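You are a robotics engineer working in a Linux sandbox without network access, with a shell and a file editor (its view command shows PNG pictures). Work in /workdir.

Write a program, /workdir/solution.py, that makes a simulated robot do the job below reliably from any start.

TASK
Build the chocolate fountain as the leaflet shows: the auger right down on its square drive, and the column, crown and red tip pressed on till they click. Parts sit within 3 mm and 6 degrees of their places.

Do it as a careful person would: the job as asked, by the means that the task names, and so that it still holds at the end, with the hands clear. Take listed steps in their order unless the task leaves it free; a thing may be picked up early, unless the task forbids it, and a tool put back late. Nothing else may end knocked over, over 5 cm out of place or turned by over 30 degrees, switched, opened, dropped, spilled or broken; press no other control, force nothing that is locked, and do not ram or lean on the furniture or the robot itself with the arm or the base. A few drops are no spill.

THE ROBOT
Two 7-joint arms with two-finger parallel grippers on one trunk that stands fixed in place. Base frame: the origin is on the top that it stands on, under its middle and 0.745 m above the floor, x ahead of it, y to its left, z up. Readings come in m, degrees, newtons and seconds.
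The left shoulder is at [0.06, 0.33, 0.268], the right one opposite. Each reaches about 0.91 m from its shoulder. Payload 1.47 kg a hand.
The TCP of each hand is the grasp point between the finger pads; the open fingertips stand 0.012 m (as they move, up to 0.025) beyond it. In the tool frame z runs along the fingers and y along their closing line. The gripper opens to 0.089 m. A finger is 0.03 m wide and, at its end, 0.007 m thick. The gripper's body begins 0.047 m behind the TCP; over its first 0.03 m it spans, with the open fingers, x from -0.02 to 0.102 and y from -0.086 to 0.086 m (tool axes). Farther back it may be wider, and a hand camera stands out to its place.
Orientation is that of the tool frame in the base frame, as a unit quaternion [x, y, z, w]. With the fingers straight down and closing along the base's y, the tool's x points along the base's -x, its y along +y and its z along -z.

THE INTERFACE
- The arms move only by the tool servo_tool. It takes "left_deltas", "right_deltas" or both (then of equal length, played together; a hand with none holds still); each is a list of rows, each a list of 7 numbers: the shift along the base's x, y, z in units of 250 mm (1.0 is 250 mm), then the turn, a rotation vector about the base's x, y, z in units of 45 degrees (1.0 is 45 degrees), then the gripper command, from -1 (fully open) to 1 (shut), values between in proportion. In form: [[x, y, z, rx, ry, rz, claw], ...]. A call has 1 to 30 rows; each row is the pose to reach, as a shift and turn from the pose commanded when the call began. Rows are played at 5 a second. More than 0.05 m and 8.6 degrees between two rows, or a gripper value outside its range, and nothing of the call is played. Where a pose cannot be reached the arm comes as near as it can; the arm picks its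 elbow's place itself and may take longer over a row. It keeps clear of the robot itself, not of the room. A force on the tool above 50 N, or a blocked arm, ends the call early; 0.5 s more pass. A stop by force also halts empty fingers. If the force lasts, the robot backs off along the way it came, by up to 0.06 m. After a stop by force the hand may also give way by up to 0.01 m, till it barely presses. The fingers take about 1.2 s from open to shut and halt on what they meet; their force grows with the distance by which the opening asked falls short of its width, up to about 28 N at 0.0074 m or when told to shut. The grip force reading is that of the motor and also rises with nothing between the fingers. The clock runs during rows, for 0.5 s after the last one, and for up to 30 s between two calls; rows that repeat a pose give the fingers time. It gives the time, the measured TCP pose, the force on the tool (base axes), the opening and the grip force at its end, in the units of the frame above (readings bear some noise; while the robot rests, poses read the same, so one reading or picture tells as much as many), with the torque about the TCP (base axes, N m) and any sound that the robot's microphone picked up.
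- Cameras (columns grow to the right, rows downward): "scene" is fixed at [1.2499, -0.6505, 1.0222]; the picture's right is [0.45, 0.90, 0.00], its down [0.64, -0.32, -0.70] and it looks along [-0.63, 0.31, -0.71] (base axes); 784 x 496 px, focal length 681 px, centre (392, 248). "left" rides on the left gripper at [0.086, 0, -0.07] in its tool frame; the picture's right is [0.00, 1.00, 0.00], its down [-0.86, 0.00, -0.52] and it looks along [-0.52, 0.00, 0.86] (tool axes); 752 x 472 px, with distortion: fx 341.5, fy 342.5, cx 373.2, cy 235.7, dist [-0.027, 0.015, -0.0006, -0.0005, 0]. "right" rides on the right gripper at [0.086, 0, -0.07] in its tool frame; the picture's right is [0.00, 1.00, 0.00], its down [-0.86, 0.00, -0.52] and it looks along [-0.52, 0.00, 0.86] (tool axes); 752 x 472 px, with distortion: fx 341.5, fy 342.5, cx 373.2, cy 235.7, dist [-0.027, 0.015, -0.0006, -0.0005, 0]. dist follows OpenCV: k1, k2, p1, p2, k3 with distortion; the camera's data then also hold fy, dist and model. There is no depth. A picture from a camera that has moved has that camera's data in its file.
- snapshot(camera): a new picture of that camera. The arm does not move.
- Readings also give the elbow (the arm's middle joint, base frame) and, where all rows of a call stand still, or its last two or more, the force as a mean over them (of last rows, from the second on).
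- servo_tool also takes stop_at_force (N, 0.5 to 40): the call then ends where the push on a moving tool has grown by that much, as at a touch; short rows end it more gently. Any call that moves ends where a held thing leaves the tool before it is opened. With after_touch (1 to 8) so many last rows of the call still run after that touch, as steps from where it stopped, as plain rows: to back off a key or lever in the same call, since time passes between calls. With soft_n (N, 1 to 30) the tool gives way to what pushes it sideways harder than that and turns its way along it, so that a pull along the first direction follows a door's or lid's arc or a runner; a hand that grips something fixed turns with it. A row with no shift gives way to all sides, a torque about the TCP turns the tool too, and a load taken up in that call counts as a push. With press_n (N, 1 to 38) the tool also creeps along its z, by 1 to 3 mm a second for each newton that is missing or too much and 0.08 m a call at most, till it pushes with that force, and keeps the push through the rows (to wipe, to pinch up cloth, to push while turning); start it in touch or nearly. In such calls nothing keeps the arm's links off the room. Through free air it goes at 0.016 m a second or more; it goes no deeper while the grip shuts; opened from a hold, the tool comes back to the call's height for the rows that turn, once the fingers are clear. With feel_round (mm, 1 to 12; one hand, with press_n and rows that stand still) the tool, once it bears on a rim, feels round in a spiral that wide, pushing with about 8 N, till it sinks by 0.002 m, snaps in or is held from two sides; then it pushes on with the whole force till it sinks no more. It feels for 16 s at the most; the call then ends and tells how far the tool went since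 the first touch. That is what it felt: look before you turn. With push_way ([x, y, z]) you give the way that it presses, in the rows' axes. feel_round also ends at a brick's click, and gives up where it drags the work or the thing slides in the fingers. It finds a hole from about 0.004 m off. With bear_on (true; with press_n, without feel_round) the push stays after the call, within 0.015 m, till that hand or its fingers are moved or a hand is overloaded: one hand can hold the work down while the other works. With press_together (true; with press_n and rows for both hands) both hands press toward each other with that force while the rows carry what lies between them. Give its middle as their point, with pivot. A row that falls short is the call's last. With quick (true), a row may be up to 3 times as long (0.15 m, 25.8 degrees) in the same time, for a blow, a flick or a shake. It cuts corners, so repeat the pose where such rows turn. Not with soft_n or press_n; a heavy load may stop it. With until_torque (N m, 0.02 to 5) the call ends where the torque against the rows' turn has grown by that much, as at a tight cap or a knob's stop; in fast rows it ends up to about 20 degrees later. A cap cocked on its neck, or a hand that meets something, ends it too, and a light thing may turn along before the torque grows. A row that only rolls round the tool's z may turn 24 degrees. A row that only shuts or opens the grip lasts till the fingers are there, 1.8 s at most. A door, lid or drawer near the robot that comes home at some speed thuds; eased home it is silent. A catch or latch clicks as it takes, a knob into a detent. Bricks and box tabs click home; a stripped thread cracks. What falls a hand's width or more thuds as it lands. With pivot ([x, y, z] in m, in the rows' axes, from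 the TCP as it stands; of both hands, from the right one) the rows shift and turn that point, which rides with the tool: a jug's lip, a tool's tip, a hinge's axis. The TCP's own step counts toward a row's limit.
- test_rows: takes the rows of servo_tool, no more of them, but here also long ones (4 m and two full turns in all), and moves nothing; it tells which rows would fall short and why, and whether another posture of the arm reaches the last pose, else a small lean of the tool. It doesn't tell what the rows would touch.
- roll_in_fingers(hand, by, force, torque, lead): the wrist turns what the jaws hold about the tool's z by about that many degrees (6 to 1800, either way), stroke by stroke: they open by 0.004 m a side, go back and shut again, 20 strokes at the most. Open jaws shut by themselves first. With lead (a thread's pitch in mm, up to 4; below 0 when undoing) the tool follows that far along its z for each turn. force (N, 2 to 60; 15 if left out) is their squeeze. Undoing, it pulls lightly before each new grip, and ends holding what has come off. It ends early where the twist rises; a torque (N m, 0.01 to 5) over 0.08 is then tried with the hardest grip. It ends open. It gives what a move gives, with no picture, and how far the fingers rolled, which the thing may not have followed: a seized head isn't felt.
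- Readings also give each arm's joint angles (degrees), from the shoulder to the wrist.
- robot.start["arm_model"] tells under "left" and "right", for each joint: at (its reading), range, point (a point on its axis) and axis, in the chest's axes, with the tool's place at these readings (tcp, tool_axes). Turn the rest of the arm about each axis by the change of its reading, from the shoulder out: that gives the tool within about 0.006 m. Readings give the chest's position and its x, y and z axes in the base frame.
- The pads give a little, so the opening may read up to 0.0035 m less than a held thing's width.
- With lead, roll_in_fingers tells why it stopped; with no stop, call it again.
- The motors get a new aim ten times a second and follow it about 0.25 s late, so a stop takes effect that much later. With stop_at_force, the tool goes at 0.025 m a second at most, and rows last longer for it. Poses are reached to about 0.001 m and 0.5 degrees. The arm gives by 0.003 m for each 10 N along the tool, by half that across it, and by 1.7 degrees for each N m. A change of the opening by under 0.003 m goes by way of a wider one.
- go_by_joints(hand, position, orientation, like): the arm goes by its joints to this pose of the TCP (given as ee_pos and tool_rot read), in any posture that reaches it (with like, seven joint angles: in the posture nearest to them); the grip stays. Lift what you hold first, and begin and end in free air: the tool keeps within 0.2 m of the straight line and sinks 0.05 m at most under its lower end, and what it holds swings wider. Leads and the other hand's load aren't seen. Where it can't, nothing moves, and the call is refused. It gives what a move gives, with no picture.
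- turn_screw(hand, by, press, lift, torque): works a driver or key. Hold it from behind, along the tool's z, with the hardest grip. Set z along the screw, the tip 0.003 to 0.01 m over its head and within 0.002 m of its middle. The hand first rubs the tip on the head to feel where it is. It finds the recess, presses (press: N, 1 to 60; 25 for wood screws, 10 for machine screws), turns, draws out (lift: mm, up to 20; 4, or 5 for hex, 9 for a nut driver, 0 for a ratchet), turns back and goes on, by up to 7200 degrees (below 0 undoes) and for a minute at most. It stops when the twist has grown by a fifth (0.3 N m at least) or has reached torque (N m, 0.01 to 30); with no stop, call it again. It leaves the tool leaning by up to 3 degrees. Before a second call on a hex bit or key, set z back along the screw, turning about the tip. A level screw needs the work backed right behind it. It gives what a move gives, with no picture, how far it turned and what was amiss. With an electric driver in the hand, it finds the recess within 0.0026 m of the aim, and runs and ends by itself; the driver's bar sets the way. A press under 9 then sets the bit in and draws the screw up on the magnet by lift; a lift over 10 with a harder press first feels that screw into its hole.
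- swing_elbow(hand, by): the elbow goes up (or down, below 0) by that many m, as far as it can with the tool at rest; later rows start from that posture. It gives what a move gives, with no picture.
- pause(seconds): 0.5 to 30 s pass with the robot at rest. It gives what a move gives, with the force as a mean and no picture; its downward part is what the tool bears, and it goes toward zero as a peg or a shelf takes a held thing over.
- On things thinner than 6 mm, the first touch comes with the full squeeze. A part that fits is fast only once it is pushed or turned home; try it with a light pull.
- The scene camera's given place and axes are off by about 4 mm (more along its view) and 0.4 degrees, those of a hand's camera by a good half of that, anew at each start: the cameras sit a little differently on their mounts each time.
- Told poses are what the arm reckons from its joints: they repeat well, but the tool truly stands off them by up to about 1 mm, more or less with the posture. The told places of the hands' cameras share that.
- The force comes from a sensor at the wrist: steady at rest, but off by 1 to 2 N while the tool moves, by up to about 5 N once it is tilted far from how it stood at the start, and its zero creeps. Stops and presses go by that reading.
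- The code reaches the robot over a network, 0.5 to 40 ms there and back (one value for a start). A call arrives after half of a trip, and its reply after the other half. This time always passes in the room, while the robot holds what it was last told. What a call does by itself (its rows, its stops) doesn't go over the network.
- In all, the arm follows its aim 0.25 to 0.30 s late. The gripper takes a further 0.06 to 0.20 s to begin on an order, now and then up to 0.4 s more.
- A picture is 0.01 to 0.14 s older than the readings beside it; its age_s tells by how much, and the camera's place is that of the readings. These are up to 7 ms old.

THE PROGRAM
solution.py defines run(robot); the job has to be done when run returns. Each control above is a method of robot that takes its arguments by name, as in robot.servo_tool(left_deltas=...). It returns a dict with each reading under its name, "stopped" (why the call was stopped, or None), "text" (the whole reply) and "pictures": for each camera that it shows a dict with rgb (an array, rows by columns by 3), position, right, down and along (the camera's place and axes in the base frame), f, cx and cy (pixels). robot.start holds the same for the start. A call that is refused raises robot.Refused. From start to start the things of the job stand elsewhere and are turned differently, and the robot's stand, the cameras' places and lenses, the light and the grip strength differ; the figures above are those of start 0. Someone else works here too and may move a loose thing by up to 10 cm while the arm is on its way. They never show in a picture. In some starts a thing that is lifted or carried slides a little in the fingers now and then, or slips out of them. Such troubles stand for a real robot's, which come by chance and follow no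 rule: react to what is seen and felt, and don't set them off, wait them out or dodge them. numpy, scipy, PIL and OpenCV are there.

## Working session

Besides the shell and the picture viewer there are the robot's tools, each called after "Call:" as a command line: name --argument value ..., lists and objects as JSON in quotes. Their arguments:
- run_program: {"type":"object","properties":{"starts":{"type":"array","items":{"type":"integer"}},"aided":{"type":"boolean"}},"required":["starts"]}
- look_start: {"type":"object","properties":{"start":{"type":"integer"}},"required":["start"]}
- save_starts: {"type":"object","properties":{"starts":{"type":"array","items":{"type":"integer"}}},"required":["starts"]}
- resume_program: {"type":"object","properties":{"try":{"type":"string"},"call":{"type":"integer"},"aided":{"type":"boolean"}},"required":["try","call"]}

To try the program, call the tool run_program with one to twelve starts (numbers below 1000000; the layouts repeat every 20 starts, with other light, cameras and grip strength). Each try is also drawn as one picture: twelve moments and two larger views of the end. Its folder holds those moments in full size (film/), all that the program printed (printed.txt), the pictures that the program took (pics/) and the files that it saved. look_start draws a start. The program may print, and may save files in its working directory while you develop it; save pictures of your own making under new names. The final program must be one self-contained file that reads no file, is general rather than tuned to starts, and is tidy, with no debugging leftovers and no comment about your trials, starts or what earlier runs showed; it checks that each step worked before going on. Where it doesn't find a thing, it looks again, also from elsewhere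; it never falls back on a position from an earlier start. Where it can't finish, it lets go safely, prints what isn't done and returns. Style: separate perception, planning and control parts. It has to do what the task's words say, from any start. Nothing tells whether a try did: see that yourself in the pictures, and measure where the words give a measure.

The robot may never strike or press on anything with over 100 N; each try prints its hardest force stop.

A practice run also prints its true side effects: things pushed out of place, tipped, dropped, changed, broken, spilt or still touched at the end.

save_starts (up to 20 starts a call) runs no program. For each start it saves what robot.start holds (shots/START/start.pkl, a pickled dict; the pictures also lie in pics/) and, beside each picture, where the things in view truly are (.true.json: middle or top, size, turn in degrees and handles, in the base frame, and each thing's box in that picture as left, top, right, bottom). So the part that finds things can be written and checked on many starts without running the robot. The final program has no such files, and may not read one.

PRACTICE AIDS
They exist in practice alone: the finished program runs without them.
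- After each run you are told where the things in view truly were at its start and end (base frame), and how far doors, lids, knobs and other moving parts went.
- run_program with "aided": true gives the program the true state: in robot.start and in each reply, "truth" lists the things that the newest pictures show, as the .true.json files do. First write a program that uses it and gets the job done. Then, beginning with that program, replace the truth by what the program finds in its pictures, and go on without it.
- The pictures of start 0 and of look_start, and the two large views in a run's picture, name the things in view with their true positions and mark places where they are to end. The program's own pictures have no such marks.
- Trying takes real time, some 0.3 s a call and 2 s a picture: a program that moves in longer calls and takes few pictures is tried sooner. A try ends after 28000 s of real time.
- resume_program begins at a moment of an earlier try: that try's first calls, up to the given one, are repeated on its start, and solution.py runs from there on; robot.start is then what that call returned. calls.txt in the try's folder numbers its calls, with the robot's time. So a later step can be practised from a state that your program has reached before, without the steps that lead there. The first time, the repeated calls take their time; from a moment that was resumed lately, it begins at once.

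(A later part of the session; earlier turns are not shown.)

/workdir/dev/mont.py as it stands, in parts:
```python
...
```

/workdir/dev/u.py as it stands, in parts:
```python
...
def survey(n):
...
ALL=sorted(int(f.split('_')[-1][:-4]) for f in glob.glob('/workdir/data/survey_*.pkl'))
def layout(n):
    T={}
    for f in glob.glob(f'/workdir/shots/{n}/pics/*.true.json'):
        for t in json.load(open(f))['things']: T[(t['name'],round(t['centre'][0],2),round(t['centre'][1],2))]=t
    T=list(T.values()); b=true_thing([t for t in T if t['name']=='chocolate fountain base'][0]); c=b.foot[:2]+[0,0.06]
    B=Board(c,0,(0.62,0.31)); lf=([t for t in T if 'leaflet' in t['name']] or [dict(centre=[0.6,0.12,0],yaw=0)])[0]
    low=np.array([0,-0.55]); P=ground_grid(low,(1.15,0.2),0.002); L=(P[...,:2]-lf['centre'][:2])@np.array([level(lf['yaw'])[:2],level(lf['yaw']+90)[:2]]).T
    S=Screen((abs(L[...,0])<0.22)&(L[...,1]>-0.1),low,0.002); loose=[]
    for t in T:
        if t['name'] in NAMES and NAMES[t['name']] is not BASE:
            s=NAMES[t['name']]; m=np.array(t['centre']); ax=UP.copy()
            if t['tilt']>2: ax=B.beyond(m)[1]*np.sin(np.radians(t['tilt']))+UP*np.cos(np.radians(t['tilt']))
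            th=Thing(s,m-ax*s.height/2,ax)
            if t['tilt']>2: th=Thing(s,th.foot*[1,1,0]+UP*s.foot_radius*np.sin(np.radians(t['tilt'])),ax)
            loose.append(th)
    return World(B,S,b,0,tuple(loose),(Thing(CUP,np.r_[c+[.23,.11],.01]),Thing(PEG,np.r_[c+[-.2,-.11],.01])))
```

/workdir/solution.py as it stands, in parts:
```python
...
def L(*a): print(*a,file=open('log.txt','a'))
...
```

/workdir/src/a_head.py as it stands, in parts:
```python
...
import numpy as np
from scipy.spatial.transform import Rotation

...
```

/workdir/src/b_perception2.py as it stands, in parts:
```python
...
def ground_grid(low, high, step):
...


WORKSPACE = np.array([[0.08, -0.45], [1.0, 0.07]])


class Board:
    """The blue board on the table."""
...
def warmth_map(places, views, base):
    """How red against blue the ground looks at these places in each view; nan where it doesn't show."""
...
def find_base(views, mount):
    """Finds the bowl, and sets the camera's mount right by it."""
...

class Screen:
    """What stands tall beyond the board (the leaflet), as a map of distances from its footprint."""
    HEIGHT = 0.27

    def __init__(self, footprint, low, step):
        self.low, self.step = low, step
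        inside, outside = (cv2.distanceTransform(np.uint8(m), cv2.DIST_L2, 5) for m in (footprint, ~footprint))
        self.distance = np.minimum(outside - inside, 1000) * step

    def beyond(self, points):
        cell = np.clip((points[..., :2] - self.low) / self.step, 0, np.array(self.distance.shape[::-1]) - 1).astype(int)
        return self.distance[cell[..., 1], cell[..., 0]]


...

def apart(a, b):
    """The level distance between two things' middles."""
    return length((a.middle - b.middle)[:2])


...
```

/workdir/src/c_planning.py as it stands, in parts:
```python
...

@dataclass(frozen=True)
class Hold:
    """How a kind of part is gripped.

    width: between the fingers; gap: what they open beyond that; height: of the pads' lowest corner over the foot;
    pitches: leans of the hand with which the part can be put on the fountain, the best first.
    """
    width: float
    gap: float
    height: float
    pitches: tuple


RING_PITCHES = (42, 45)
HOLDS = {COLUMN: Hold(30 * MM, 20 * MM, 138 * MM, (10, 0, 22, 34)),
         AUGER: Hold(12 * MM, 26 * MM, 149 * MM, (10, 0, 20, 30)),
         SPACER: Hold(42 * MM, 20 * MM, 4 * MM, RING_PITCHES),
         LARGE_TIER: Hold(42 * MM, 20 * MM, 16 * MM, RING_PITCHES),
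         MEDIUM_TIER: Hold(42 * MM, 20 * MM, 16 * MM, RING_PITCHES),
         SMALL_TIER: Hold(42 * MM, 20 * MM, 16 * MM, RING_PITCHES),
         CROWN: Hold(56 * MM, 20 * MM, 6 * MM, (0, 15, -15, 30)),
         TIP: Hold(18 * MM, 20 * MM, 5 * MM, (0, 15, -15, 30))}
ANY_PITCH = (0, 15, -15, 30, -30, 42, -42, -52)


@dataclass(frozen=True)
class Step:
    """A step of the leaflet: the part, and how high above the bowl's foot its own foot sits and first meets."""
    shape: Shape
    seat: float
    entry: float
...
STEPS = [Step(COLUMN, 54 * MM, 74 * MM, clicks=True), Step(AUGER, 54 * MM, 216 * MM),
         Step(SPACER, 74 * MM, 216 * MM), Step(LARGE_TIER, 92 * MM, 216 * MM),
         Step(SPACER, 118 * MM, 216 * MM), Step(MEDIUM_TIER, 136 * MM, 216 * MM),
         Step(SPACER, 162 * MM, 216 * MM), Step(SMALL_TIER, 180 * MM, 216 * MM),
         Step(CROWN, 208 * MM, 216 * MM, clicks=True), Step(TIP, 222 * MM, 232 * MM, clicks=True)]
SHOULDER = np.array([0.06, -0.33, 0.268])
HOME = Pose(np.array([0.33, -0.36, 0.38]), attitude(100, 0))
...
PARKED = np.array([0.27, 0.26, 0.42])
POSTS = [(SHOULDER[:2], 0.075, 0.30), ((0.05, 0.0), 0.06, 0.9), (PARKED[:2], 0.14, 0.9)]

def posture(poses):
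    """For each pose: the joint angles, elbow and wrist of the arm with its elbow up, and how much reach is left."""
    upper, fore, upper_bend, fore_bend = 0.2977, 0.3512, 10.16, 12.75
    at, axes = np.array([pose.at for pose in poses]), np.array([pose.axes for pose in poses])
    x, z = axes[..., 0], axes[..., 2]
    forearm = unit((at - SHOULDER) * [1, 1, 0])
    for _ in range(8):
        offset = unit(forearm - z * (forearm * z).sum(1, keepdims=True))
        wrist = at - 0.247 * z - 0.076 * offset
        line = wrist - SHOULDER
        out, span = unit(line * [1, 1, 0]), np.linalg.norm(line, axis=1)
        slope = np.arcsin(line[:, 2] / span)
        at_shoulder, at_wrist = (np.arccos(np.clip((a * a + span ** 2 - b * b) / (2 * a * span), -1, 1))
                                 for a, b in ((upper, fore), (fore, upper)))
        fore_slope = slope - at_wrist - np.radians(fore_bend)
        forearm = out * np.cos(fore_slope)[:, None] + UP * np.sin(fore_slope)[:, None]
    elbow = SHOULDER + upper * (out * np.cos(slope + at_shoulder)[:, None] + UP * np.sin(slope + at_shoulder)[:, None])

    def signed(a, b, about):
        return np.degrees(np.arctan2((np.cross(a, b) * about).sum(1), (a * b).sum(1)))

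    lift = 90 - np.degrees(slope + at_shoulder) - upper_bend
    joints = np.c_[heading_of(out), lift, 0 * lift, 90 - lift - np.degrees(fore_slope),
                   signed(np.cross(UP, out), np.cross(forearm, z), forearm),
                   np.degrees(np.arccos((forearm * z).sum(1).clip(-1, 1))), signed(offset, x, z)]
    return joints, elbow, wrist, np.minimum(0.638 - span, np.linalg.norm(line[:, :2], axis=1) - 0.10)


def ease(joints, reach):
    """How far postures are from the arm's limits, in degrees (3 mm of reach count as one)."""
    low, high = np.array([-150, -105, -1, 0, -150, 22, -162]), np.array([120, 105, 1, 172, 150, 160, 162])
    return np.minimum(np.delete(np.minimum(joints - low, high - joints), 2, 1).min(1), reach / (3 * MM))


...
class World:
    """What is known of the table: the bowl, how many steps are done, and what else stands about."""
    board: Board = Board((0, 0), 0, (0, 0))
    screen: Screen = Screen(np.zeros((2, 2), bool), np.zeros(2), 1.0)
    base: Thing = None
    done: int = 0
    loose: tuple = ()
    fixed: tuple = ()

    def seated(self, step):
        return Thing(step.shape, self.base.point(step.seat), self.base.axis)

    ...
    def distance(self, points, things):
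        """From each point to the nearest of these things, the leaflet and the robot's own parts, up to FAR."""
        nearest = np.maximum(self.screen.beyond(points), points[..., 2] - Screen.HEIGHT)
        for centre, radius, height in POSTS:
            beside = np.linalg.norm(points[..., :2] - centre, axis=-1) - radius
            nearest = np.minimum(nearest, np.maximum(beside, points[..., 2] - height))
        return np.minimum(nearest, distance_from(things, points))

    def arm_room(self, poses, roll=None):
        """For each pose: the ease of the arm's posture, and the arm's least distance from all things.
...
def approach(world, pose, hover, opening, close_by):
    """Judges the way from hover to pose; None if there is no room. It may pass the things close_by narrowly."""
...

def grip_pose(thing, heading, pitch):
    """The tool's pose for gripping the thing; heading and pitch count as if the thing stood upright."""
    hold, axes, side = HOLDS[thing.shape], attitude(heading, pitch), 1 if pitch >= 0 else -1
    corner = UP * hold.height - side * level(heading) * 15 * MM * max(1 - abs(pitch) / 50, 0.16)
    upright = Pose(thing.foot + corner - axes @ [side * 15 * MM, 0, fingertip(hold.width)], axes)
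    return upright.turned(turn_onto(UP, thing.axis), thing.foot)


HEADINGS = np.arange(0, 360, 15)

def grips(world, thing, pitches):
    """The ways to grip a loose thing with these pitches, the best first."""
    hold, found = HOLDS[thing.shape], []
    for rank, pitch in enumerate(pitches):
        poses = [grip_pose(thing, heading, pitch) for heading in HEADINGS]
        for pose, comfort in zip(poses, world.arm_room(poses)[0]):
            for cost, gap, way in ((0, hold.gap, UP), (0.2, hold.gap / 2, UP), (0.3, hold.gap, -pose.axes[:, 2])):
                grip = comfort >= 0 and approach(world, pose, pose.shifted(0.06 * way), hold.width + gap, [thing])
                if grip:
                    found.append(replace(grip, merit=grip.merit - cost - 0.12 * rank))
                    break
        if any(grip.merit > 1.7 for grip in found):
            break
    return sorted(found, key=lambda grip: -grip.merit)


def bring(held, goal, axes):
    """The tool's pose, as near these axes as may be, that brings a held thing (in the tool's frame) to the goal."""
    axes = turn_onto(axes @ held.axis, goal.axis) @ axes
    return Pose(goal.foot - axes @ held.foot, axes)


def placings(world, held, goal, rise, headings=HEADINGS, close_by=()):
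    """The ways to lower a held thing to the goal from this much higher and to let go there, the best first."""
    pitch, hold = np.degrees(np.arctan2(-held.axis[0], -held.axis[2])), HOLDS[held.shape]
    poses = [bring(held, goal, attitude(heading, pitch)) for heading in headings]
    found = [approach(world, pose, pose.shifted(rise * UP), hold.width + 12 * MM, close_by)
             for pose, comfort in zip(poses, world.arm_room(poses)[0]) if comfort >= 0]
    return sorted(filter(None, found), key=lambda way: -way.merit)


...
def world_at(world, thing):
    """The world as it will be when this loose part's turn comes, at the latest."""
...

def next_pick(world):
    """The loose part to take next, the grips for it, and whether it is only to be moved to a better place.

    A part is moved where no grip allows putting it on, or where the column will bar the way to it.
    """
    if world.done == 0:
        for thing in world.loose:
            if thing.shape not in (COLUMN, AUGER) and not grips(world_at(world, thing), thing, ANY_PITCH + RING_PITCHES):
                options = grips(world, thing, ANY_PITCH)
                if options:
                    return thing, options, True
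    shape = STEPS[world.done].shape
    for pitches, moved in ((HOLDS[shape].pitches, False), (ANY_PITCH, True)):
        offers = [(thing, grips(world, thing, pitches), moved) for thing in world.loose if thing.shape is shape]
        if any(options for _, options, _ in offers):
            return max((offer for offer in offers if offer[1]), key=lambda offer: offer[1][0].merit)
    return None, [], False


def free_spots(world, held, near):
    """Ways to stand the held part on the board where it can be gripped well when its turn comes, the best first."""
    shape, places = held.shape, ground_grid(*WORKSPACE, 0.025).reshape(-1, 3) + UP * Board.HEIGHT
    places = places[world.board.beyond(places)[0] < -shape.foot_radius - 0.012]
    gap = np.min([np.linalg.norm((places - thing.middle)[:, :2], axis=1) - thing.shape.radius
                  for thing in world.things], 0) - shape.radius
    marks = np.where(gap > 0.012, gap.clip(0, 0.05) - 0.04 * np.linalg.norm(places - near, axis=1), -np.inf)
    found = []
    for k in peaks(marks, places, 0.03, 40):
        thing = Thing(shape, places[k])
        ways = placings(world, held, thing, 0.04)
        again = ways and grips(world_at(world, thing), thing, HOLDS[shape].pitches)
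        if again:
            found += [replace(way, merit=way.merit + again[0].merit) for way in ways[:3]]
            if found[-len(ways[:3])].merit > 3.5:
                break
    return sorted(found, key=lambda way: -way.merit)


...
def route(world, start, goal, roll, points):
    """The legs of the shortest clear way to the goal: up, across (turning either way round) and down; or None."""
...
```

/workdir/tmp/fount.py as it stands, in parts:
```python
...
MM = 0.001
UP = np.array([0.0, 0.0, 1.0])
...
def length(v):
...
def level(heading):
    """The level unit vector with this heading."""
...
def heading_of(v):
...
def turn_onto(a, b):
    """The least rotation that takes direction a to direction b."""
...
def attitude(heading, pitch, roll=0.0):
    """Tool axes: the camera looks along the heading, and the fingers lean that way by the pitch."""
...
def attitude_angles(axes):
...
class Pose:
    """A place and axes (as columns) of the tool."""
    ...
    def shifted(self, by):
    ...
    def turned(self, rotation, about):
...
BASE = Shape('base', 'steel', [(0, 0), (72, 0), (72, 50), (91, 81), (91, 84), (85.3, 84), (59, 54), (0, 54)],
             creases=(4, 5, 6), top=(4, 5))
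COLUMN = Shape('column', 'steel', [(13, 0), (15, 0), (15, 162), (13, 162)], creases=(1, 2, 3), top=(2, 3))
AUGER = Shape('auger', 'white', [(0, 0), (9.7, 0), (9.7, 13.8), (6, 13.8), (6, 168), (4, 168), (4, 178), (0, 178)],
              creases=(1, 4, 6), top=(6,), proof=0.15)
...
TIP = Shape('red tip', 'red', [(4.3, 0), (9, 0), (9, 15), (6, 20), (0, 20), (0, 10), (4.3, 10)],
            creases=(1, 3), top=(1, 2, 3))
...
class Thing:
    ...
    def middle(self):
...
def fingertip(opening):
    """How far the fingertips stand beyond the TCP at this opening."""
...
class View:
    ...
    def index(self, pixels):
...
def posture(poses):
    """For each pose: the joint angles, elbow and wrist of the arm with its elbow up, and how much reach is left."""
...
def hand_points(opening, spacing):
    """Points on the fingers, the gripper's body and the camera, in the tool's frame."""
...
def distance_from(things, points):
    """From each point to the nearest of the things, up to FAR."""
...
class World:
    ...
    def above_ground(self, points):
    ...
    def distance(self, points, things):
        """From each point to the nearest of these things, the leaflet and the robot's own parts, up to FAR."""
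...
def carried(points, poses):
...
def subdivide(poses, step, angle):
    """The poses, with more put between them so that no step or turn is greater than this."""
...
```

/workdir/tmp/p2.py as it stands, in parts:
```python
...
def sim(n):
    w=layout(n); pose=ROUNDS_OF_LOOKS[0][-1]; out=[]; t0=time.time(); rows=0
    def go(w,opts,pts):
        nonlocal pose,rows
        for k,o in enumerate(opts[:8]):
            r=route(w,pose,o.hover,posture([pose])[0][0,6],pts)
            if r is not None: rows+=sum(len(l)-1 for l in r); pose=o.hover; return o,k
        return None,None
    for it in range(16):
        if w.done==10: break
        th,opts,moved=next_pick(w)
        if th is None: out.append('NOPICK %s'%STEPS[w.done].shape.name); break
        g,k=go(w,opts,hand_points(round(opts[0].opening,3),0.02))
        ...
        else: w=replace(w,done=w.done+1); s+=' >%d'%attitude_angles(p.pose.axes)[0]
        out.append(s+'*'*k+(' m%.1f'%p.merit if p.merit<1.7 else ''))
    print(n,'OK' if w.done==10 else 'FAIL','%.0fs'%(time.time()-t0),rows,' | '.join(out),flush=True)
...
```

```bash
cd /workdir && python3 - <<'E'
p='src/b_perception2.py'; s=open(p).read()
a=s.index("class Screen:"); b=s.index("def apart(")
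s=s[:a]+'''class Leaflet:
    """The leaflet on its easel, given by the middle and the heading of its bottom edge."""
    WIDTH, DEPTH, HEIGHT, LEAN = 0.42, 0.2, 0.27, np.radians(26)

    def __init__(self, front, heading):
        self.front, self.axes = np.r_[front, 0.0], np.array([level(heading), level(heading + 90), UP])

    def beyond(self, points):
        along, back, up = np.moveaxis((points - self.front) @ self.axes.T, -1, 0)
        return np.max([np.abs(along) - self.WIDTH / 2, up * np.sin(self.LEAN) - back * np.cos(self.LEAN),
                       back - self.DEPTH, up - self.HEIGHT], 0)


def find_board(places, blue, base):
    """The rectangle round the blue patch on which the bowl stands."""
    from_base = np.linalg.norm(places[..., :2] - base.foot[:2], axis=2)
    mask = cv2.morphologyEx(np.uint8(blue | (from_base < BASE.radius)), cv2.MORPH_OPEN, np.ones((9, 9)))
    labels = cv2.connectedComponents(mask)[1]
    patch = places[labels == labels.flat[from_base.argmin()]]
    heading = cv2.minAreaRect(np.float32(patch[:, :2]))[2]
    axes = np.array([level(heading), level(heading + 90)])
    local, sides = patch @ axes.T, []
    for k in (0, 1):
        strip = np.round(local[:, 1 - k] / 0.01)
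        ends = np.array([(local[strip == s, k].min(), local[strip == s, k].max()) for s in np.unique(strip)])
        sides.append((np.percentile(ends[:, 0], 30) - CELL, np.percentile(ends[:, 1], 70) + CELL))
    return Board((np.mean(sides, 1) @ axes)[:2], heading, np.ptp(sides, axis=1))


def find_leaflet(places, covered, board):
    """The edge of the leaflet's width behind the board where the wood ends."""
    behind = (board.beyond(places)[0] > 0) & (places[..., 1] > board.centre[1])
    cover = np.float32(np.where(behind, covered - 0.5, 0))
    offsets, best = ground_grid((-0.24, -0.1), (0.24, 0.1), CELL), []
    for heading in range(-20, 21):
        along, back = offsets @ level(heading), offsets @ level(heading + 90)
        near = (np.abs(along) < Leaflet.WIDTH / 2 + 0.02) & (back > -0.016) & (back < 0.03)
        pattern = near * np.where((np.abs(along) < Leaflet.WIDTH / 2) & (back > 0), 1, -1)
        match = cv2.filter2D(cover, -1, np.float32(pattern), borderType=cv2.BORDER_CONSTANT)
        best.append((match.max(), heading, match.argmax()))
    _, heading, cell = max(best)
    return Leaflet(places.reshape(-1, 3)[cell, :2], heading)


def find_ground(views, base):
    """Finds the board and the leaflet by how the ground's colour lies between the board's blue and the wood."""
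    places = ground_grid((0.0, -0.55), (1.15, 0.2), CELL)
    warmth = np.sort(warmth_map(places + UP * Board.HEIGHT, views, base), 0)
    usual = np.take_along_axis(warmth, np.maximum(np.isfinite(warmth).sum(0) - 1, 0)[None] // 2, 0)[0]
    from_base = np.linalg.norm(places[..., :2] - base.foot[:2], axis=2)
    blue, wood = np.nanpercentile(usual[from_base < 0.16], 35), np.nanpercentile(usual[from_base < 0.45], 85)
    woodiness = (usual - blue) / (wood - blue)
    board = find_board(places, woodiness < 0.2, base)
    return board, find_leaflet(places, woodiness < 0.6, board)


'''+s[b:]
s=s.replace("WORKSPACE = np.array([[0.08, -0.45], [1.0, 0.07]])\n","WORKSPACE = np.array([[0.08, -0.45], [1.0, 0.07]])\nCELL = 2 * MM\n")
open(p,'w').write(s)
p='src/c_planning.py'; s=open(p).read()
s=s.replace("screen: Screen = Screen(np.zeros((2, 2), bool), np.zeros(2), 1.0)","leaflet: Leaflet = Leaflet((9, 9), 0)")
s=s.replace("np.maximum(self.screen.beyond(points), points[..., 2] - Screen.HEIGHT)","self.leaflet.beyond(points) - 3 * MM")
s=s.replace("0.638 - span","0.643 - span").replace("[-150, -105, -1, 0, -150, 22, -162]","[-150, -105, -1, 0, -150, 14, -162]")
s=s.replace('''def grip_pose(thing, heading, pitch):''','''def grip_pose(thing, heading, pitch, higher):''').replace("corner = UP * hold.height - side","corner = UP * (hold.height + higher) - side")
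a=s.index("def grips("); b=s.index("def bring(")
s=s[:a]+'''def grips(world, thing, pitches, headings=HEADINGS, higher=0.0):
    """The ways to grip a loose thing with these pitches, the best first."""
    hold, found = HOLDS[thing.shape], []
    for rank, pitch in enumerate(pitches):
        poses = [grip_pose(thing, heading, pitch, higher) for heading in headings]
        for pose, comfort, room in zip(poses, *world.arm_room(poses)):
            if comfort < 0 or room < 0:
                continue
            for cost, gap, way in ((0, hold.gap, UP), (0.2, hold.gap / 2, UP), (0.3, hold.gap / 2, -pose.axes[:, 2])):
                grip = approach(world, pose, pose.shifted(0.06 * way), hold.width + gap, [thing])
                if grip:
                    found.append(replace(grip, merit=grip.merit - cost - 0.12 * rank))
                    break
        if any(grip.merit > 1.7 for grip in found):
            break
    return sorted(found, key=lambda grip: -grip.merit)


def any_grips(world, thing):
    """Grips of any kind for a loose thing; where room is scarce, also shallow ones at headings in between."""
    return grips(world, thing, ANY_PITCH) or grips(world, thing, STEEP_PITCH, np.arange(0, 360, 5), 4 * MM)


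'''+s[b:]
s=s.replace("ANY_PITCH = (0, 15, -15, 30, -30, 42, -42, -52)","ANY_PITCH = (0, 15, -15, 30, -30, 42, -42, -52)\nSTEEP_PITCH = (36, -36, 42, -42, -48, 24, -24, 10, -10)")
a=s.index("    if world.done == 0:"); b=s.index("def free_spots(")
s=s[:a]+'''    if world.done == 0:
        for thing in world.loose:
            if thing.shape not in (COLUMN, AUGER) and not grips(world_at(world, thing), thing, ANY_PITCH):
                options = any_grips(world, thing)
                if options:
                    return thing, options, True
    shape = STEPS[world.done].shape
    for moved in (False, True):
        offers = [(thing, any_grips(world, thing) if moved else grips(world, thing, HOLDS[shape].pitches), moved)
                  for thing in world.loose if thing.shape is shape]
        if any(options for _, options, _ in offers):
            return max((offer for offer in offers if offer[1]), key=lambda offer: offer[1][0].merit)
    return None, [], False


'''+s[b:]
open(p,'w').write(s)
p='dev/u.py'; s=open(p).read()
s=s.replace("S=Screen((abs(L[...,0])<0.22)&(L[...,1]>-0.1),low,0.002)","S=Leaflet((np.array(lf['centre'])-0.0965*level(lf['yaw']+90))[:2],lf['yaw'])")
open(p,'w').write(s)
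E
cat > tmp/t10.py <<'E'
import sys; sys.path.insert(0,'dev')
from u import *
for n in ALL:
    views,m,T=survey(n); b=find_base(views,m); t0=time.time(); B,S=find_ground(views,b); lf=[t for t in T if 'leaflet' in t['name']][0]
    print(n,(S.axes@(S.front-lf['centre']))[:2]*1e3+[0,96.5],round(heading_of(S.axes[0])-lf['yaw']),'%.1fs'%(time.time()-t0),end='; ')
E
export OMP_NUM_THREADS=1; python3 tmp/t10.py > tmp/o0 2>&1 & sleep 2; python3 tmp/p2.py "(6,17,5,2,9)"; wait; cat tmp/o0
```

```text
6 FAIL 4s 392 col h-165 p9 m1.9 >59 | aug h60 p29 m1.6 >59 | spa h150 p42 m1.5 >74 | lar h-165 p41 m2.0 >59 | spa h-45 p42 m1.4 >60 | med h0 p31 m0.7 >60 | NOPICK spacer
17 FAIL 4s 458 col h59 p10 m2.0 >59 | aug h0 p29 m1.1 >90 | spa h150 p42 m2.0 >60 | lar h-14 p41 m1.8 >59 | spa h-155 p25 m1.7 >60 | med h-14 p41 m1.7 >59 | NOPICK spacer
5 OK 6s 741 spa h-135 p-52 m0.5 ->(430,-224) | col h180 p10 m2.0 >59 | aug h0 p29 m1.1 >90 | spa h-153 p36 m2.0 >59 | lar h-14 p41 m1.8 >59 | spa h-75 p42 m2.0 >60 | med h-30 p42 m1.4 >59 | spa h150 p42 m1.2 >60 | sma h135 p41 m2.0 >60 | cro h25 p22 m1.9 >44 | red h75 p29 m1.1 >45
2 FAIL 8s 670 spa h-165 p-29 m1.0 ->(430,-224) | col h45 p10 m2.0 >59 | aug h0 p29 m1.1 >90 | spa h89 p41 m2.0 >59 | lar h-30 p42 m2.0 >59 | spa h-149 p42 m2.0 >60 | med h-14 p41 m1.4 >59 | spa h-75 p42 m2.0 >60 | sma h135 p41 m2.0 >60 | cro h146 p0 m1.7 >75 | NOROUTE to red tip
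9 OK 10s 797 red h-165 p0 m1.4 ->(380,-224) | col h105 p10 m2.0 >59 | aug h0 p29 m1.1 >90 | spa h-165 p41 m1.8 >59 | lar h-30 p42 m2.0 >59 | spa h89 p41 m1.6 >59 | med h-30 p42 m2.0 >59 | spa h-120 p-52 m0.3 ->(780,-174) | spa h-30 p42 m1.8 >59 | sma h115 p30 m2.0 >59 | cro h75 p14 m1.4 >44 | red h-135 p14 m1.9 >44
1 [ 0.18 -7.52] 0 1.2s; 2 [-0.75 -3.5 ] 0 1.2s; 10 [ 1.32 -6.32] 1 1.2s; 14 [-0.76 -4.5 ] 0 1.2s; 20 [ 2.18 -7.55] 0 1.1s; 23 [-0.44 -5.58] 0 1.1s; 24 [ 0.22 -5.52] 0 1.2s; 25 [ 1.  -4.5] 0 1.1s; 26 [-0.78 -5.5 ] 0 1.2s; 28 [ 0.47 -4.58] 0 1.2s; 29 [ 1.74 -3.73] 0 1.2s; 31 [ 7.93 -8.14] 1 1.1s; 32 [-1.2  -6.54] 0 1.2s; 37 [ 3.  -3.5] 0 1.1s; 38 [-1.4 -2.9] 0 1.1s; 39 [-2.01 -2.94] 0 1.2s; 
```

```bash
cd /workdir && cat > tmp/p3.py <<'E'
import sys; sys.path.insert(0,'dev')
from u import *
for n,xy,done in ((6,(.169,-.274),6),(17,(.845,.001),6)):
    w=layout(n); th=min(w.loose,key=lambda t:length(t.middle[:2]-xy)); print(n,th.foot*1e3,th.axis)
    if done: w=replace(world_at(w,th),done=done)
    for pitch in (0,15,30,42,-30,-36,-42,-48):
        s=''
        for h in range(0,360,10):
            p=grip_pose(th,h,pitch,0.004*(n==17)); ps=subdivide([p.shifted(UP*.06),p],.02,8); c,r=w.arm_room(ps)
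            if c.min()<-8 or r.min()<-0.01: continue
            pts=carried(hand_points(0.052,0.009),ps); o=[t for t in w.things if t is not th]
            if w.above_ground(pts).min()<0: continue
            s+=' h%d:c%d r%d t%d s%d g%.1f'%(h,c.min(),r.min()*1e3,distance_from(o,pts).min()*1e3,w.distance(pts,[]).min()*1e3,w.above_ground(pts).min()*1e3)
            if n==6: s+=str(np.round(posture([p])[0][0]).astype(int).tolist())
        print('  p',pitch,s[:330])
E
OMP_NUM_THREADS=1 python3 tmp/p3.py
```

```text
6 [ 172.08 -274.      7.18] [-0.34  0.    0.94]
  p 0 
  p 15 
  p 30 
  p 42  h230:c-1 r-9 t12 s17 g4.0[50, -19, 0, 173, -15, 57, 17] h240:c0 r-5 t4 s12 g2.7[57, -17, 0, 173, -18, 58, 18] h250:c0 r-7 t8 s9 g1.7[63, -14, 0, 172, -22, 59, 18] h260:c0 r-9 t8 s7 g1.0[70, -12, 0, 172, -25, 60, 18]
  p -30 
  p -36 
  p -42  h50:c-4 r-9 t65 s-12 g4.0[50, -19, 0, 173, -15, 57, -163] h60:c-4 r-5 t58 s-15 g2.7[57, -17, 0, 173, -18, 58, -162] h70:c-5 r-7 t58 s-21 g1.7[63, -14, 0, 172, -22, 59, -162] h80:c-6 r-9 t58 s-28 g1.0[70, -12, 0, 172, -25, 60, -162]
  p -48  h10:c-7 r-4 t60 s-10 g5.0[22, -20, 0, 173, 4, 56, -169] h20:c-5 r0 t69 s-4 g5.9[29, -18, 0, 171, -1, 56, -167] h30:c-4 r1 t66 s0 g7.2[36, -16, 0, 170, -5, 57, -165] h40:c-4 r0 t64 s2 g5.5[43, -13, 0, 169, -10, 58, -164] h50:c-4 r7 t57 s1 g3.9[50, -11, 0, 168, -13, 60, -163] h60:c-4 r5 t48 s-1 g2.6[56, -8, 0, 167, -17, 61, -162]
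17 [845.   1.  -0.] [0. 0. 1.]
  p 0 
  p 15 
  p 30  h10:c-6 r30 t7 s-14 g7.3 h30:c-7 r30 t10 s-11 g8.2 h40:c-7 r30 t16 s-5 g9.2
  p 42  h0:c0 r9 t14 s-41 g8.0 h10:c2 r26 t4 s-22 g7.2 h30:c1 r30 t0 s-12 g8.3 h40:c1 r30 t4 s-5 g8.9 h50:c-1 r22 t7 s0 g8.9 h60:c-5 r6 t5 s4 g8.9 h350:c-3 r-7 t22 s-60 g9.0
  p -30  h190:c-6 r30 t7 s-14 g7.3 h200:c-5 r30 t5 s-14 g7.6 h210:c-6 r30 t10 s-11 g8.2 h220:c-7 r30 t16 s-5 g9.2
  p -36  h170:c-7 r0 t22 s-26 g9.0 h180:c-3 r14 t14 s-20 g8.0 h190:c-1 r28 t5 s-15 g7.5 h200:c0 r30 t2 s-15 g7.5 h210:c0 r30 t4 s-11 g8.2 h220:c-2 r30 t10 s-5 g9.1 h230:c-5 r25 t14 s0 g9.1
  p -42  h170:c-3 r-7 t22 s-31 g9.0 h180:c0 r9 t14 s-24 g8.0 h190:c2 r26 t4 s-20 g7.2 h200:c0 r30 t0 s-16 g7.3 h210:c1 r30 t0 s-12 g8.3 h220:c1 r30 t4 s-5 g9.0 h230:c-1 r22 t7 s0 g9.0 h240:c-5 r6 t2 s4 g9.0
  p -48  h180:c2 r4 t15 s-28 g7.6 h190:c0 r23 t4 s-24 g6.7 h200:c-7 r7 t0 s-21 g6.8 h210:c-4 r30 t0 s-12 g7.7 h220:c2 r30 t0 s-5 g8.9 h230:c1 r27 t0 s1 g8.9 h240:c-2 r-2 t0 s4 g8.9
```

```bash
cd /workdir && python3 - <<'E'
p='src/c_planning.py'; s=open(p).read()
s=s.replace("np.array([120, 105, 1, 172, 150, 160, 162])","np.array([120, 105, 1, 175, 150, 160, 162])").replace("(SHOULDER[:2], 0.075, 0.30)","(SHOULDER[:2], 0.075, 0.2)")
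s=s.replace("STEEP_PITCH = (36, -36, 42, -42, -48, 24, -24, 10, -10)\n","").replace("ANY_PITCH = (0, 15, -15, 30, -30, 42, -42, -52)","ANY_PITCH = (0, 15, -15, 30, -30, 42, -42, 52, -52, 62)")
a=s.index("def grip_pose("); b=s.index("def bring(")
s=s[:a]+'''def grip_pose(thing, heading, pitch, roll=0.0, higher=0.0, shorter=0.0):
    """The tool's pose for gripping the thing; the angles count as if the thing stood upright."""
    hold, axes, side = HOLDS[thing.shape], attitude(heading, pitch, roll), 1 if pitch >= 0 else -1
    back = 15 * MM * max(1 - abs(pitch) / 50, 0.16) + shorter
    corner = UP * (hold.height + higher) - side * level(heading) * back
    upright = Pose(thing.foot + corner - axes @ [side * 15 * MM, 0, fingertip(hold.width)], axes)
    return upright.turned(turn_onto(UP, thing.axis), thing.foot)


HEADINGS = np.arange(0, 360, 15)


def usable(world, thing, poses, cost):
    """Those of these poses for gripping the thing that the hand can get to, from above or along the fingers."""
    hold, found = HOLDS[thing.shape], []
    for pose, comfort, room in zip(poses, *world.arm_room(poses)):
        if comfort < 0 or room < 0:
            continue
        for more, gap, way in ((0, hold.gap, UP), (0.2, hold.gap / 2, UP), (0.3, hold.gap / 2, -pose.axes[:, 2])):
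            grip = approach(world, pose, pose.shifted(0.06 * way), hold.width + gap, [thing])
            if grip:
                found.append(replace(grip, merit=grip.merit - cost - more))
                break
    return found


def grips(world, thing, pitches):
    """The ways to grip a loose thing with these pitches, the best first."""
    found = []
    for rank, pitch in enumerate(pitches):
        found += usable(world, thing, [grip_pose(thing, heading, pitch) for heading in HEADINGS], 0.08 * rank)
        if any(grip.merit > 1.7 for grip in found):
            break
    return sorted(found, key=lambda grip: -grip.merit)


def any_grips(world, thing):
    """Grips of any kind for a loose thing; where room is scarce, also shallow and slanted ones."""
    found = grips(world, thing, ANY_PITCH)
    if not found:
        draws = np.random.default_rng(0).uniform([0, -62, -12, 0, 0], [360, 62, 12, 5 * MM, 5 * MM], (9000, 5))
        found = usable(world, thing, [grip_pose(thing, *draw) for draw in draws], 0)
    return sorted(found, key=lambda grip: -grip.merit)


'''+s[b:]
open(p,'w').write(s)
E
cat > tmp/p3.py <<'E'
import sys; sys.path.insert(0,'dev')
from u import *
w=layout(17); th=min(w.loose,key=lambda t:length(t.middle[:2]-(.845,0))); t0=time.time(); G=any_grips(world_at(w,th),th); print(len(G),time.time()-t0,[(attitude_angles(g.pose.axes).round(),round(g.merit,2)) for g in G[:4]])
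w=layout(2); th=[t for t in w.loose if t.shape is TIP][0]; w=world_at(w,th); G=grips(w,th,HOLDS[TIP].pitches)
for g in G[:6]:
    ps=[g.hover.shifted(UP*z) for z in np.arange(0,.3,.04)]; c,r=w.arm_room(ps); print(attitude_angles(g.pose.axes).round(),round(g.merit,2),c.round(),(r*1e3).round(),route(w,HOME,g.hover,74,hand_points(.038,.02)) is not None)
E
OMP_NUM_THREADS=1 python3 tmp/p3.py
```

```text
0 3.057122230529785 []
[-90.  30.   0.] 0.3 [  3.   2.  -1.  -4.  -8. -12. -18. -24.] [30. 30. 30. 30. 30. 30. 30. 30.] False
```

```bash
cd /workdir && cat > tmp/p3.py <<'E'
import sys; sys.path.insert(0,'dev')
from u import *
from scipy.optimize import differential_evolution as de
w=layout(17); th=min(w.loose,key=lambda t:length(t.middle[:2]-(.845,0))); w=world_at(w,th); o=[t for t in w.things if t is not th]
print(w.leaflet.front,w.leaflet.axes[0])
def parts(x,op=0.052):
    p=grip_pose(th,*x[:3],x[3]*MM,x[4]*MM); ps=subdivide([p.shifted(UP*.03),p],.02,8); c,r=w.arm_room(ps); pts=carried(hand_points(op,0.009),ps)
    return np.array([c.min()*2+4,r.min()*1e3-4,distance_from(o,pts).min()*1e3,w.leaflet.beyond(pts).min()*1e3,w.above_ground(pts).min()*1e3+2,distance_from([th],pts).min()*1e3+3])
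for B in ([(0,70),(20,62),(-1,1),(0,5),(0,5)],[(0,70),(20,62),(-15,15),(0,6),(0,6)],[(180,250),(-70,-20),(-15,15),(0,6),(0,6)],[(180,250),(-70,-20),(-25,25),(0,8),(0,6)]):
    r=de(lambda x:-parts(x).min(),B,maxiter=25,popsize=10,seed=0,polish=False); print(r.x,parts(r.x))
E
OMP_NUM_THREADS=1 python3 tmp/p3.py
```

```text
[ 0.58 -0.01  0.  ] [1. 0. 0.]
[48.17 43.64  0.82  4.8   3.3 ] [ 4.86 25.17  5.    4.75  7.87  8.  ]
[55.01 44.68 -2.77  5.94  5.2 ] [ 5.72 24.36  6.    5.67  5.69  8.  ]
[240.48 -45.39   6.04   5.96   5.96] [ 6.18 22.36  6.    6.07 10.49  8.  ]
[241.94 -46.53   7.13   7.71   4.91] [ 6.79 22.96  6.59  6.61 11.83  8.  ]
```

View /workdir/shots/17/pics/000_scene.png

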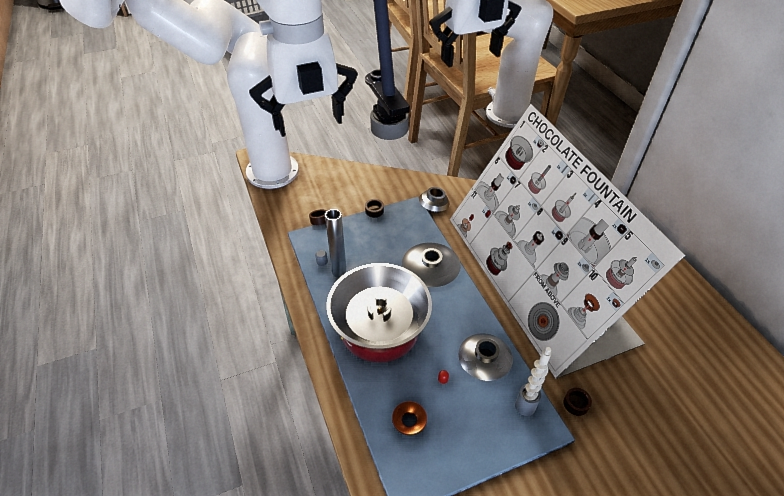

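```bash
cd /workdir && python3 - <<'E'
p='src/c_planning.py'; s=open(p).read()
s=s.replace("self.leaflet.beyond(points) - 3 * MM","self.leaflet.beyond(points)")
a=s.index("@dataclass(frozen=True)\nclass Approach"); b=s.index("def grip_pose(")
s=s[:a]+'''@dataclass(frozen=True)
class Approach:
    """A pose at a thing, the pose from which the hand goes straight there, and the fingers' opening.

    slack: the least room to spare on that way, below 0 where it won't do; merit: from 0 to 2, where there is plenty.
    """
    pose: Pose
    hover: Pose
    opening: float
    slack: float
    merit: float


def approach(world, pose, hover, opening, close_by):
    """Judges the way from hover to pose, on which the hand may pass the things close_by narrowly."""
    poses = subdivide([hover, pose], 0.02, 8)
    comfort, room = (values.min() for values in world.arm_room(poses))
    points = carried(hand_points(round(opening, 3), 9 * MM), poses)
    clear = world.distance(points, [thing for thing in world.things if thing not in close_by]).min()
    narrow = min(distance_from(close_by, points).min(), world.above_ground(points).min())
    slack = min(comfort * 2 * MM, room - 8 * MM, clear - 3.5 * MM, 2 * (narrow - 1.4 * MM))
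    merit = min(clear / 0.02, 1) + 0.6 * min(comfort / 25, 1) + 0.4 * min(room / 0.025, 1)
    return Approach(pose, hover, opening, slack, merit)


def best_first(ways):
    return sorted((way for way in ways if way.slack >= 0), key=lambda way: -way.merit)


'''+s[b:]
a=s.index("def usable("); b=s.index("def bring(")
s=s[:a]+'''def grips(world, thing, pitches):
    """The ways to grip a loose thing with these pitches, from above or along the fingers, the best first."""
    hold, found = HOLDS[thing.shape], []
    for rank, pitch in enumerate(pitches):
        poses = [grip_pose(thing, heading, pitch) for heading in HEADINGS]
        for pose, comfort, room in zip(poses, *world.arm_room(poses)):
            for cost, gap, way in ((0, hold.gap, UP), (0.2, hold.gap / 2, UP), (0.3, hold.gap / 2, -pose.axes[:, 2])):
                if comfort < 0 or room < 0:
                    break
                grip = approach(world, pose, pose.shifted(0.06 * way), hold.width + gap, [thing])
                found.append(replace(grip, merit=grip.merit - cost - 0.08 * rank))
                if grip.slack > 6 * MM:
                    break
        found = best_first(found)
        if found and found[0].merit > 1.7:
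            break
    return found


def squeezed_grips(world, thing):
    """The roomiest grips, be they shallow or slanted, for a thing that is hemmed in."""
    def grip(values):
        pose, hold = grip_pose(thing, *values), HOLDS[thing.shape]
        return approach(world, pose, pose.shifted(0.06 * UP), hold.width + hold.gap / 2, [thing])

    bounds = ([(0, 360), pitches, (-8, 8), (0, 6 * MM), (0, 5 * MM)] for pitches in ((0, 62), (-62, -1)))
    return best_first(grip(differential_evolution(lambda values: -grip(values).slack, bound, maxiter=30, popsize=8,
                                                  tol=0, seed=0, polish=False).x) for bound in bounds)


def any_grips(world, thing):
    return grips(world, thing, ANY_PITCH) or squeezed_grips(world, thing)


'''+s[b:]
s=s.replace('''    found = [approach(world, pose, pose.shifted(rise * UP), hold.width + 12 * MM, close_by)
             for pose, comfort in zip(poses, world.arm_room(poses)[0]) if comfort >= 0]
    return sorted(filter(None, found), key=lambda way: -way.merit)''','''    return best_first(approach(world, pose, pose.shifted(rise * UP), hold.width + 12 * MM, close_by)
                      for pose, comfort in zip(poses, world.arm_room(poses)[0]) if comfort >= 0)''')
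a=s.index("def next_pick("); b=s.index("def free_spots(")
s=s[:a]+'''def barred_later(world):
    """A loose part that is easier to grip now than it will be with the column in the way, and its grips."""
    for thing in world.loose:
        if thing.shape not in (COLUMN, AUGER):
            later = max((grip.merit for grip in grips(world_at(world, thing), thing, ANY_PITCH)), default=0)
            options = any_grips(world, thing) if later < 1 else []
            if options and options[0].merit > later + 0.2:
                return thing, options
    return None, []


def next_pick(world):
    """The loose part for the next step, its grips, and whether it must first be moved to be gripped as needed."""
    shape = STEPS[world.done].shape
    parts = [thing for thing in world.loose if thing.shape is shape]
    direct = [(thing, grips(world, thing, HOLDS[shape].pitches), False) for thing in parts]
    offers = [offer for offer in direct if offer[1]]
    if not any(options[0].merit > 1 for _, options, _ in offers):
        others = [(thing, grips(world, thing, ANY_PITCH), True) for thing in parts]
        offers += [offer for offer in others if offer[1]]
    offers = offers or [(thing, squeezed_grips(world, thing), True) for thing in parts]
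    return max((offer for offer in offers if offer[1]), key=lambda offer: offer[1][0].merit - 0.5 * offer[2],
               default=(None, [], False))


'''+s[b:]
open(p,'w').write(s)
p='src/a_head.py'; s=open(p).read()
s=s.replace("from scipy.spatial","from scipy.optimize import differential_evolution\nfrom scipy.spatial")
open(p,'w').write(s)
p='tmp/p2.py'; s=open(p).read()
s=s.replace("        th,opts,moved=next_pick(w)\n","        th,opts,moved=(*barred_later(w),True) if w.done==0 else (None,0,0)\n        if th is None: th,opts,moved=next_pick(w)\n")
s=s.replace("out.append(s+'*'*k","if moved or k or '*' in s or min(g.merit,p.merit)<1.2: out.append(s+'*'*k")
open(p,'w').write(s)
E
export OMP_NUM_THREADS=1; python3 -c "import sys; sys.path.insert(0,'dev'); import u"; (timeout 500 python3 tmp/p2.py "range(0,20,2)" > tmp/o0 2>&1 & sleep 1; timeout 500 python3 tmp/p2.py "range(1,20,2)" > tmp/o1 2>&1; wait); cat tmp/o0 tmp/o1
```

```text
0 OK 5s 483 
2 OK 15s 754 spa h-165 p-29 m1.1 ->(430,-224) | red h-165 p0 m1.8 ->(580,-74)
4 OK 6s 569 spa h-30 p42 m1.2 >59
6 OK 6s 562 med h0 p31 m0.7 >60
8 OK 6s 532 
10 OK 5s 540 
12 OK 6s 578 
14 OK 5s 507 
16 OK 6s 543 spa h-60 p41 m1.1 >60
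18 OK 5s 571 spa h-45 p42 m1.1 >60
1 OK 13s 716 cro h180 p0 m1.7 ->(405,-249)
3 OK 7s 497 
5 OK 7s 799 spa h-135 p-52 m0.7 ->(430,-224)
7 OK 15s 565 spa h23 p23 m1.2 ->(605,-74) | spa h-165 p14 m1.5 ->(330,-199) | spa h74 p42 m1.0 >60
9 OK 17s 760 spa h30 p29 m1.3 ->(430,-224) | red h-165 p0 m1.4 ->(355,-224)
11 OK 5s 594 
13 OK 9s 820 spa h30 p29 m1.0 ->(380,-224) | red** h-60 p29 m1.1 >45
15 OK 16s 568 spa h-14 p41 m1.0 >59
17 OK 26s 727 spa h-125 p-45 m0.7 ->(705,-99) | red* h75 p-15 m1.2 >75
19 OK 7s 688 spa*** h-60 p41 m1.2 >60
```

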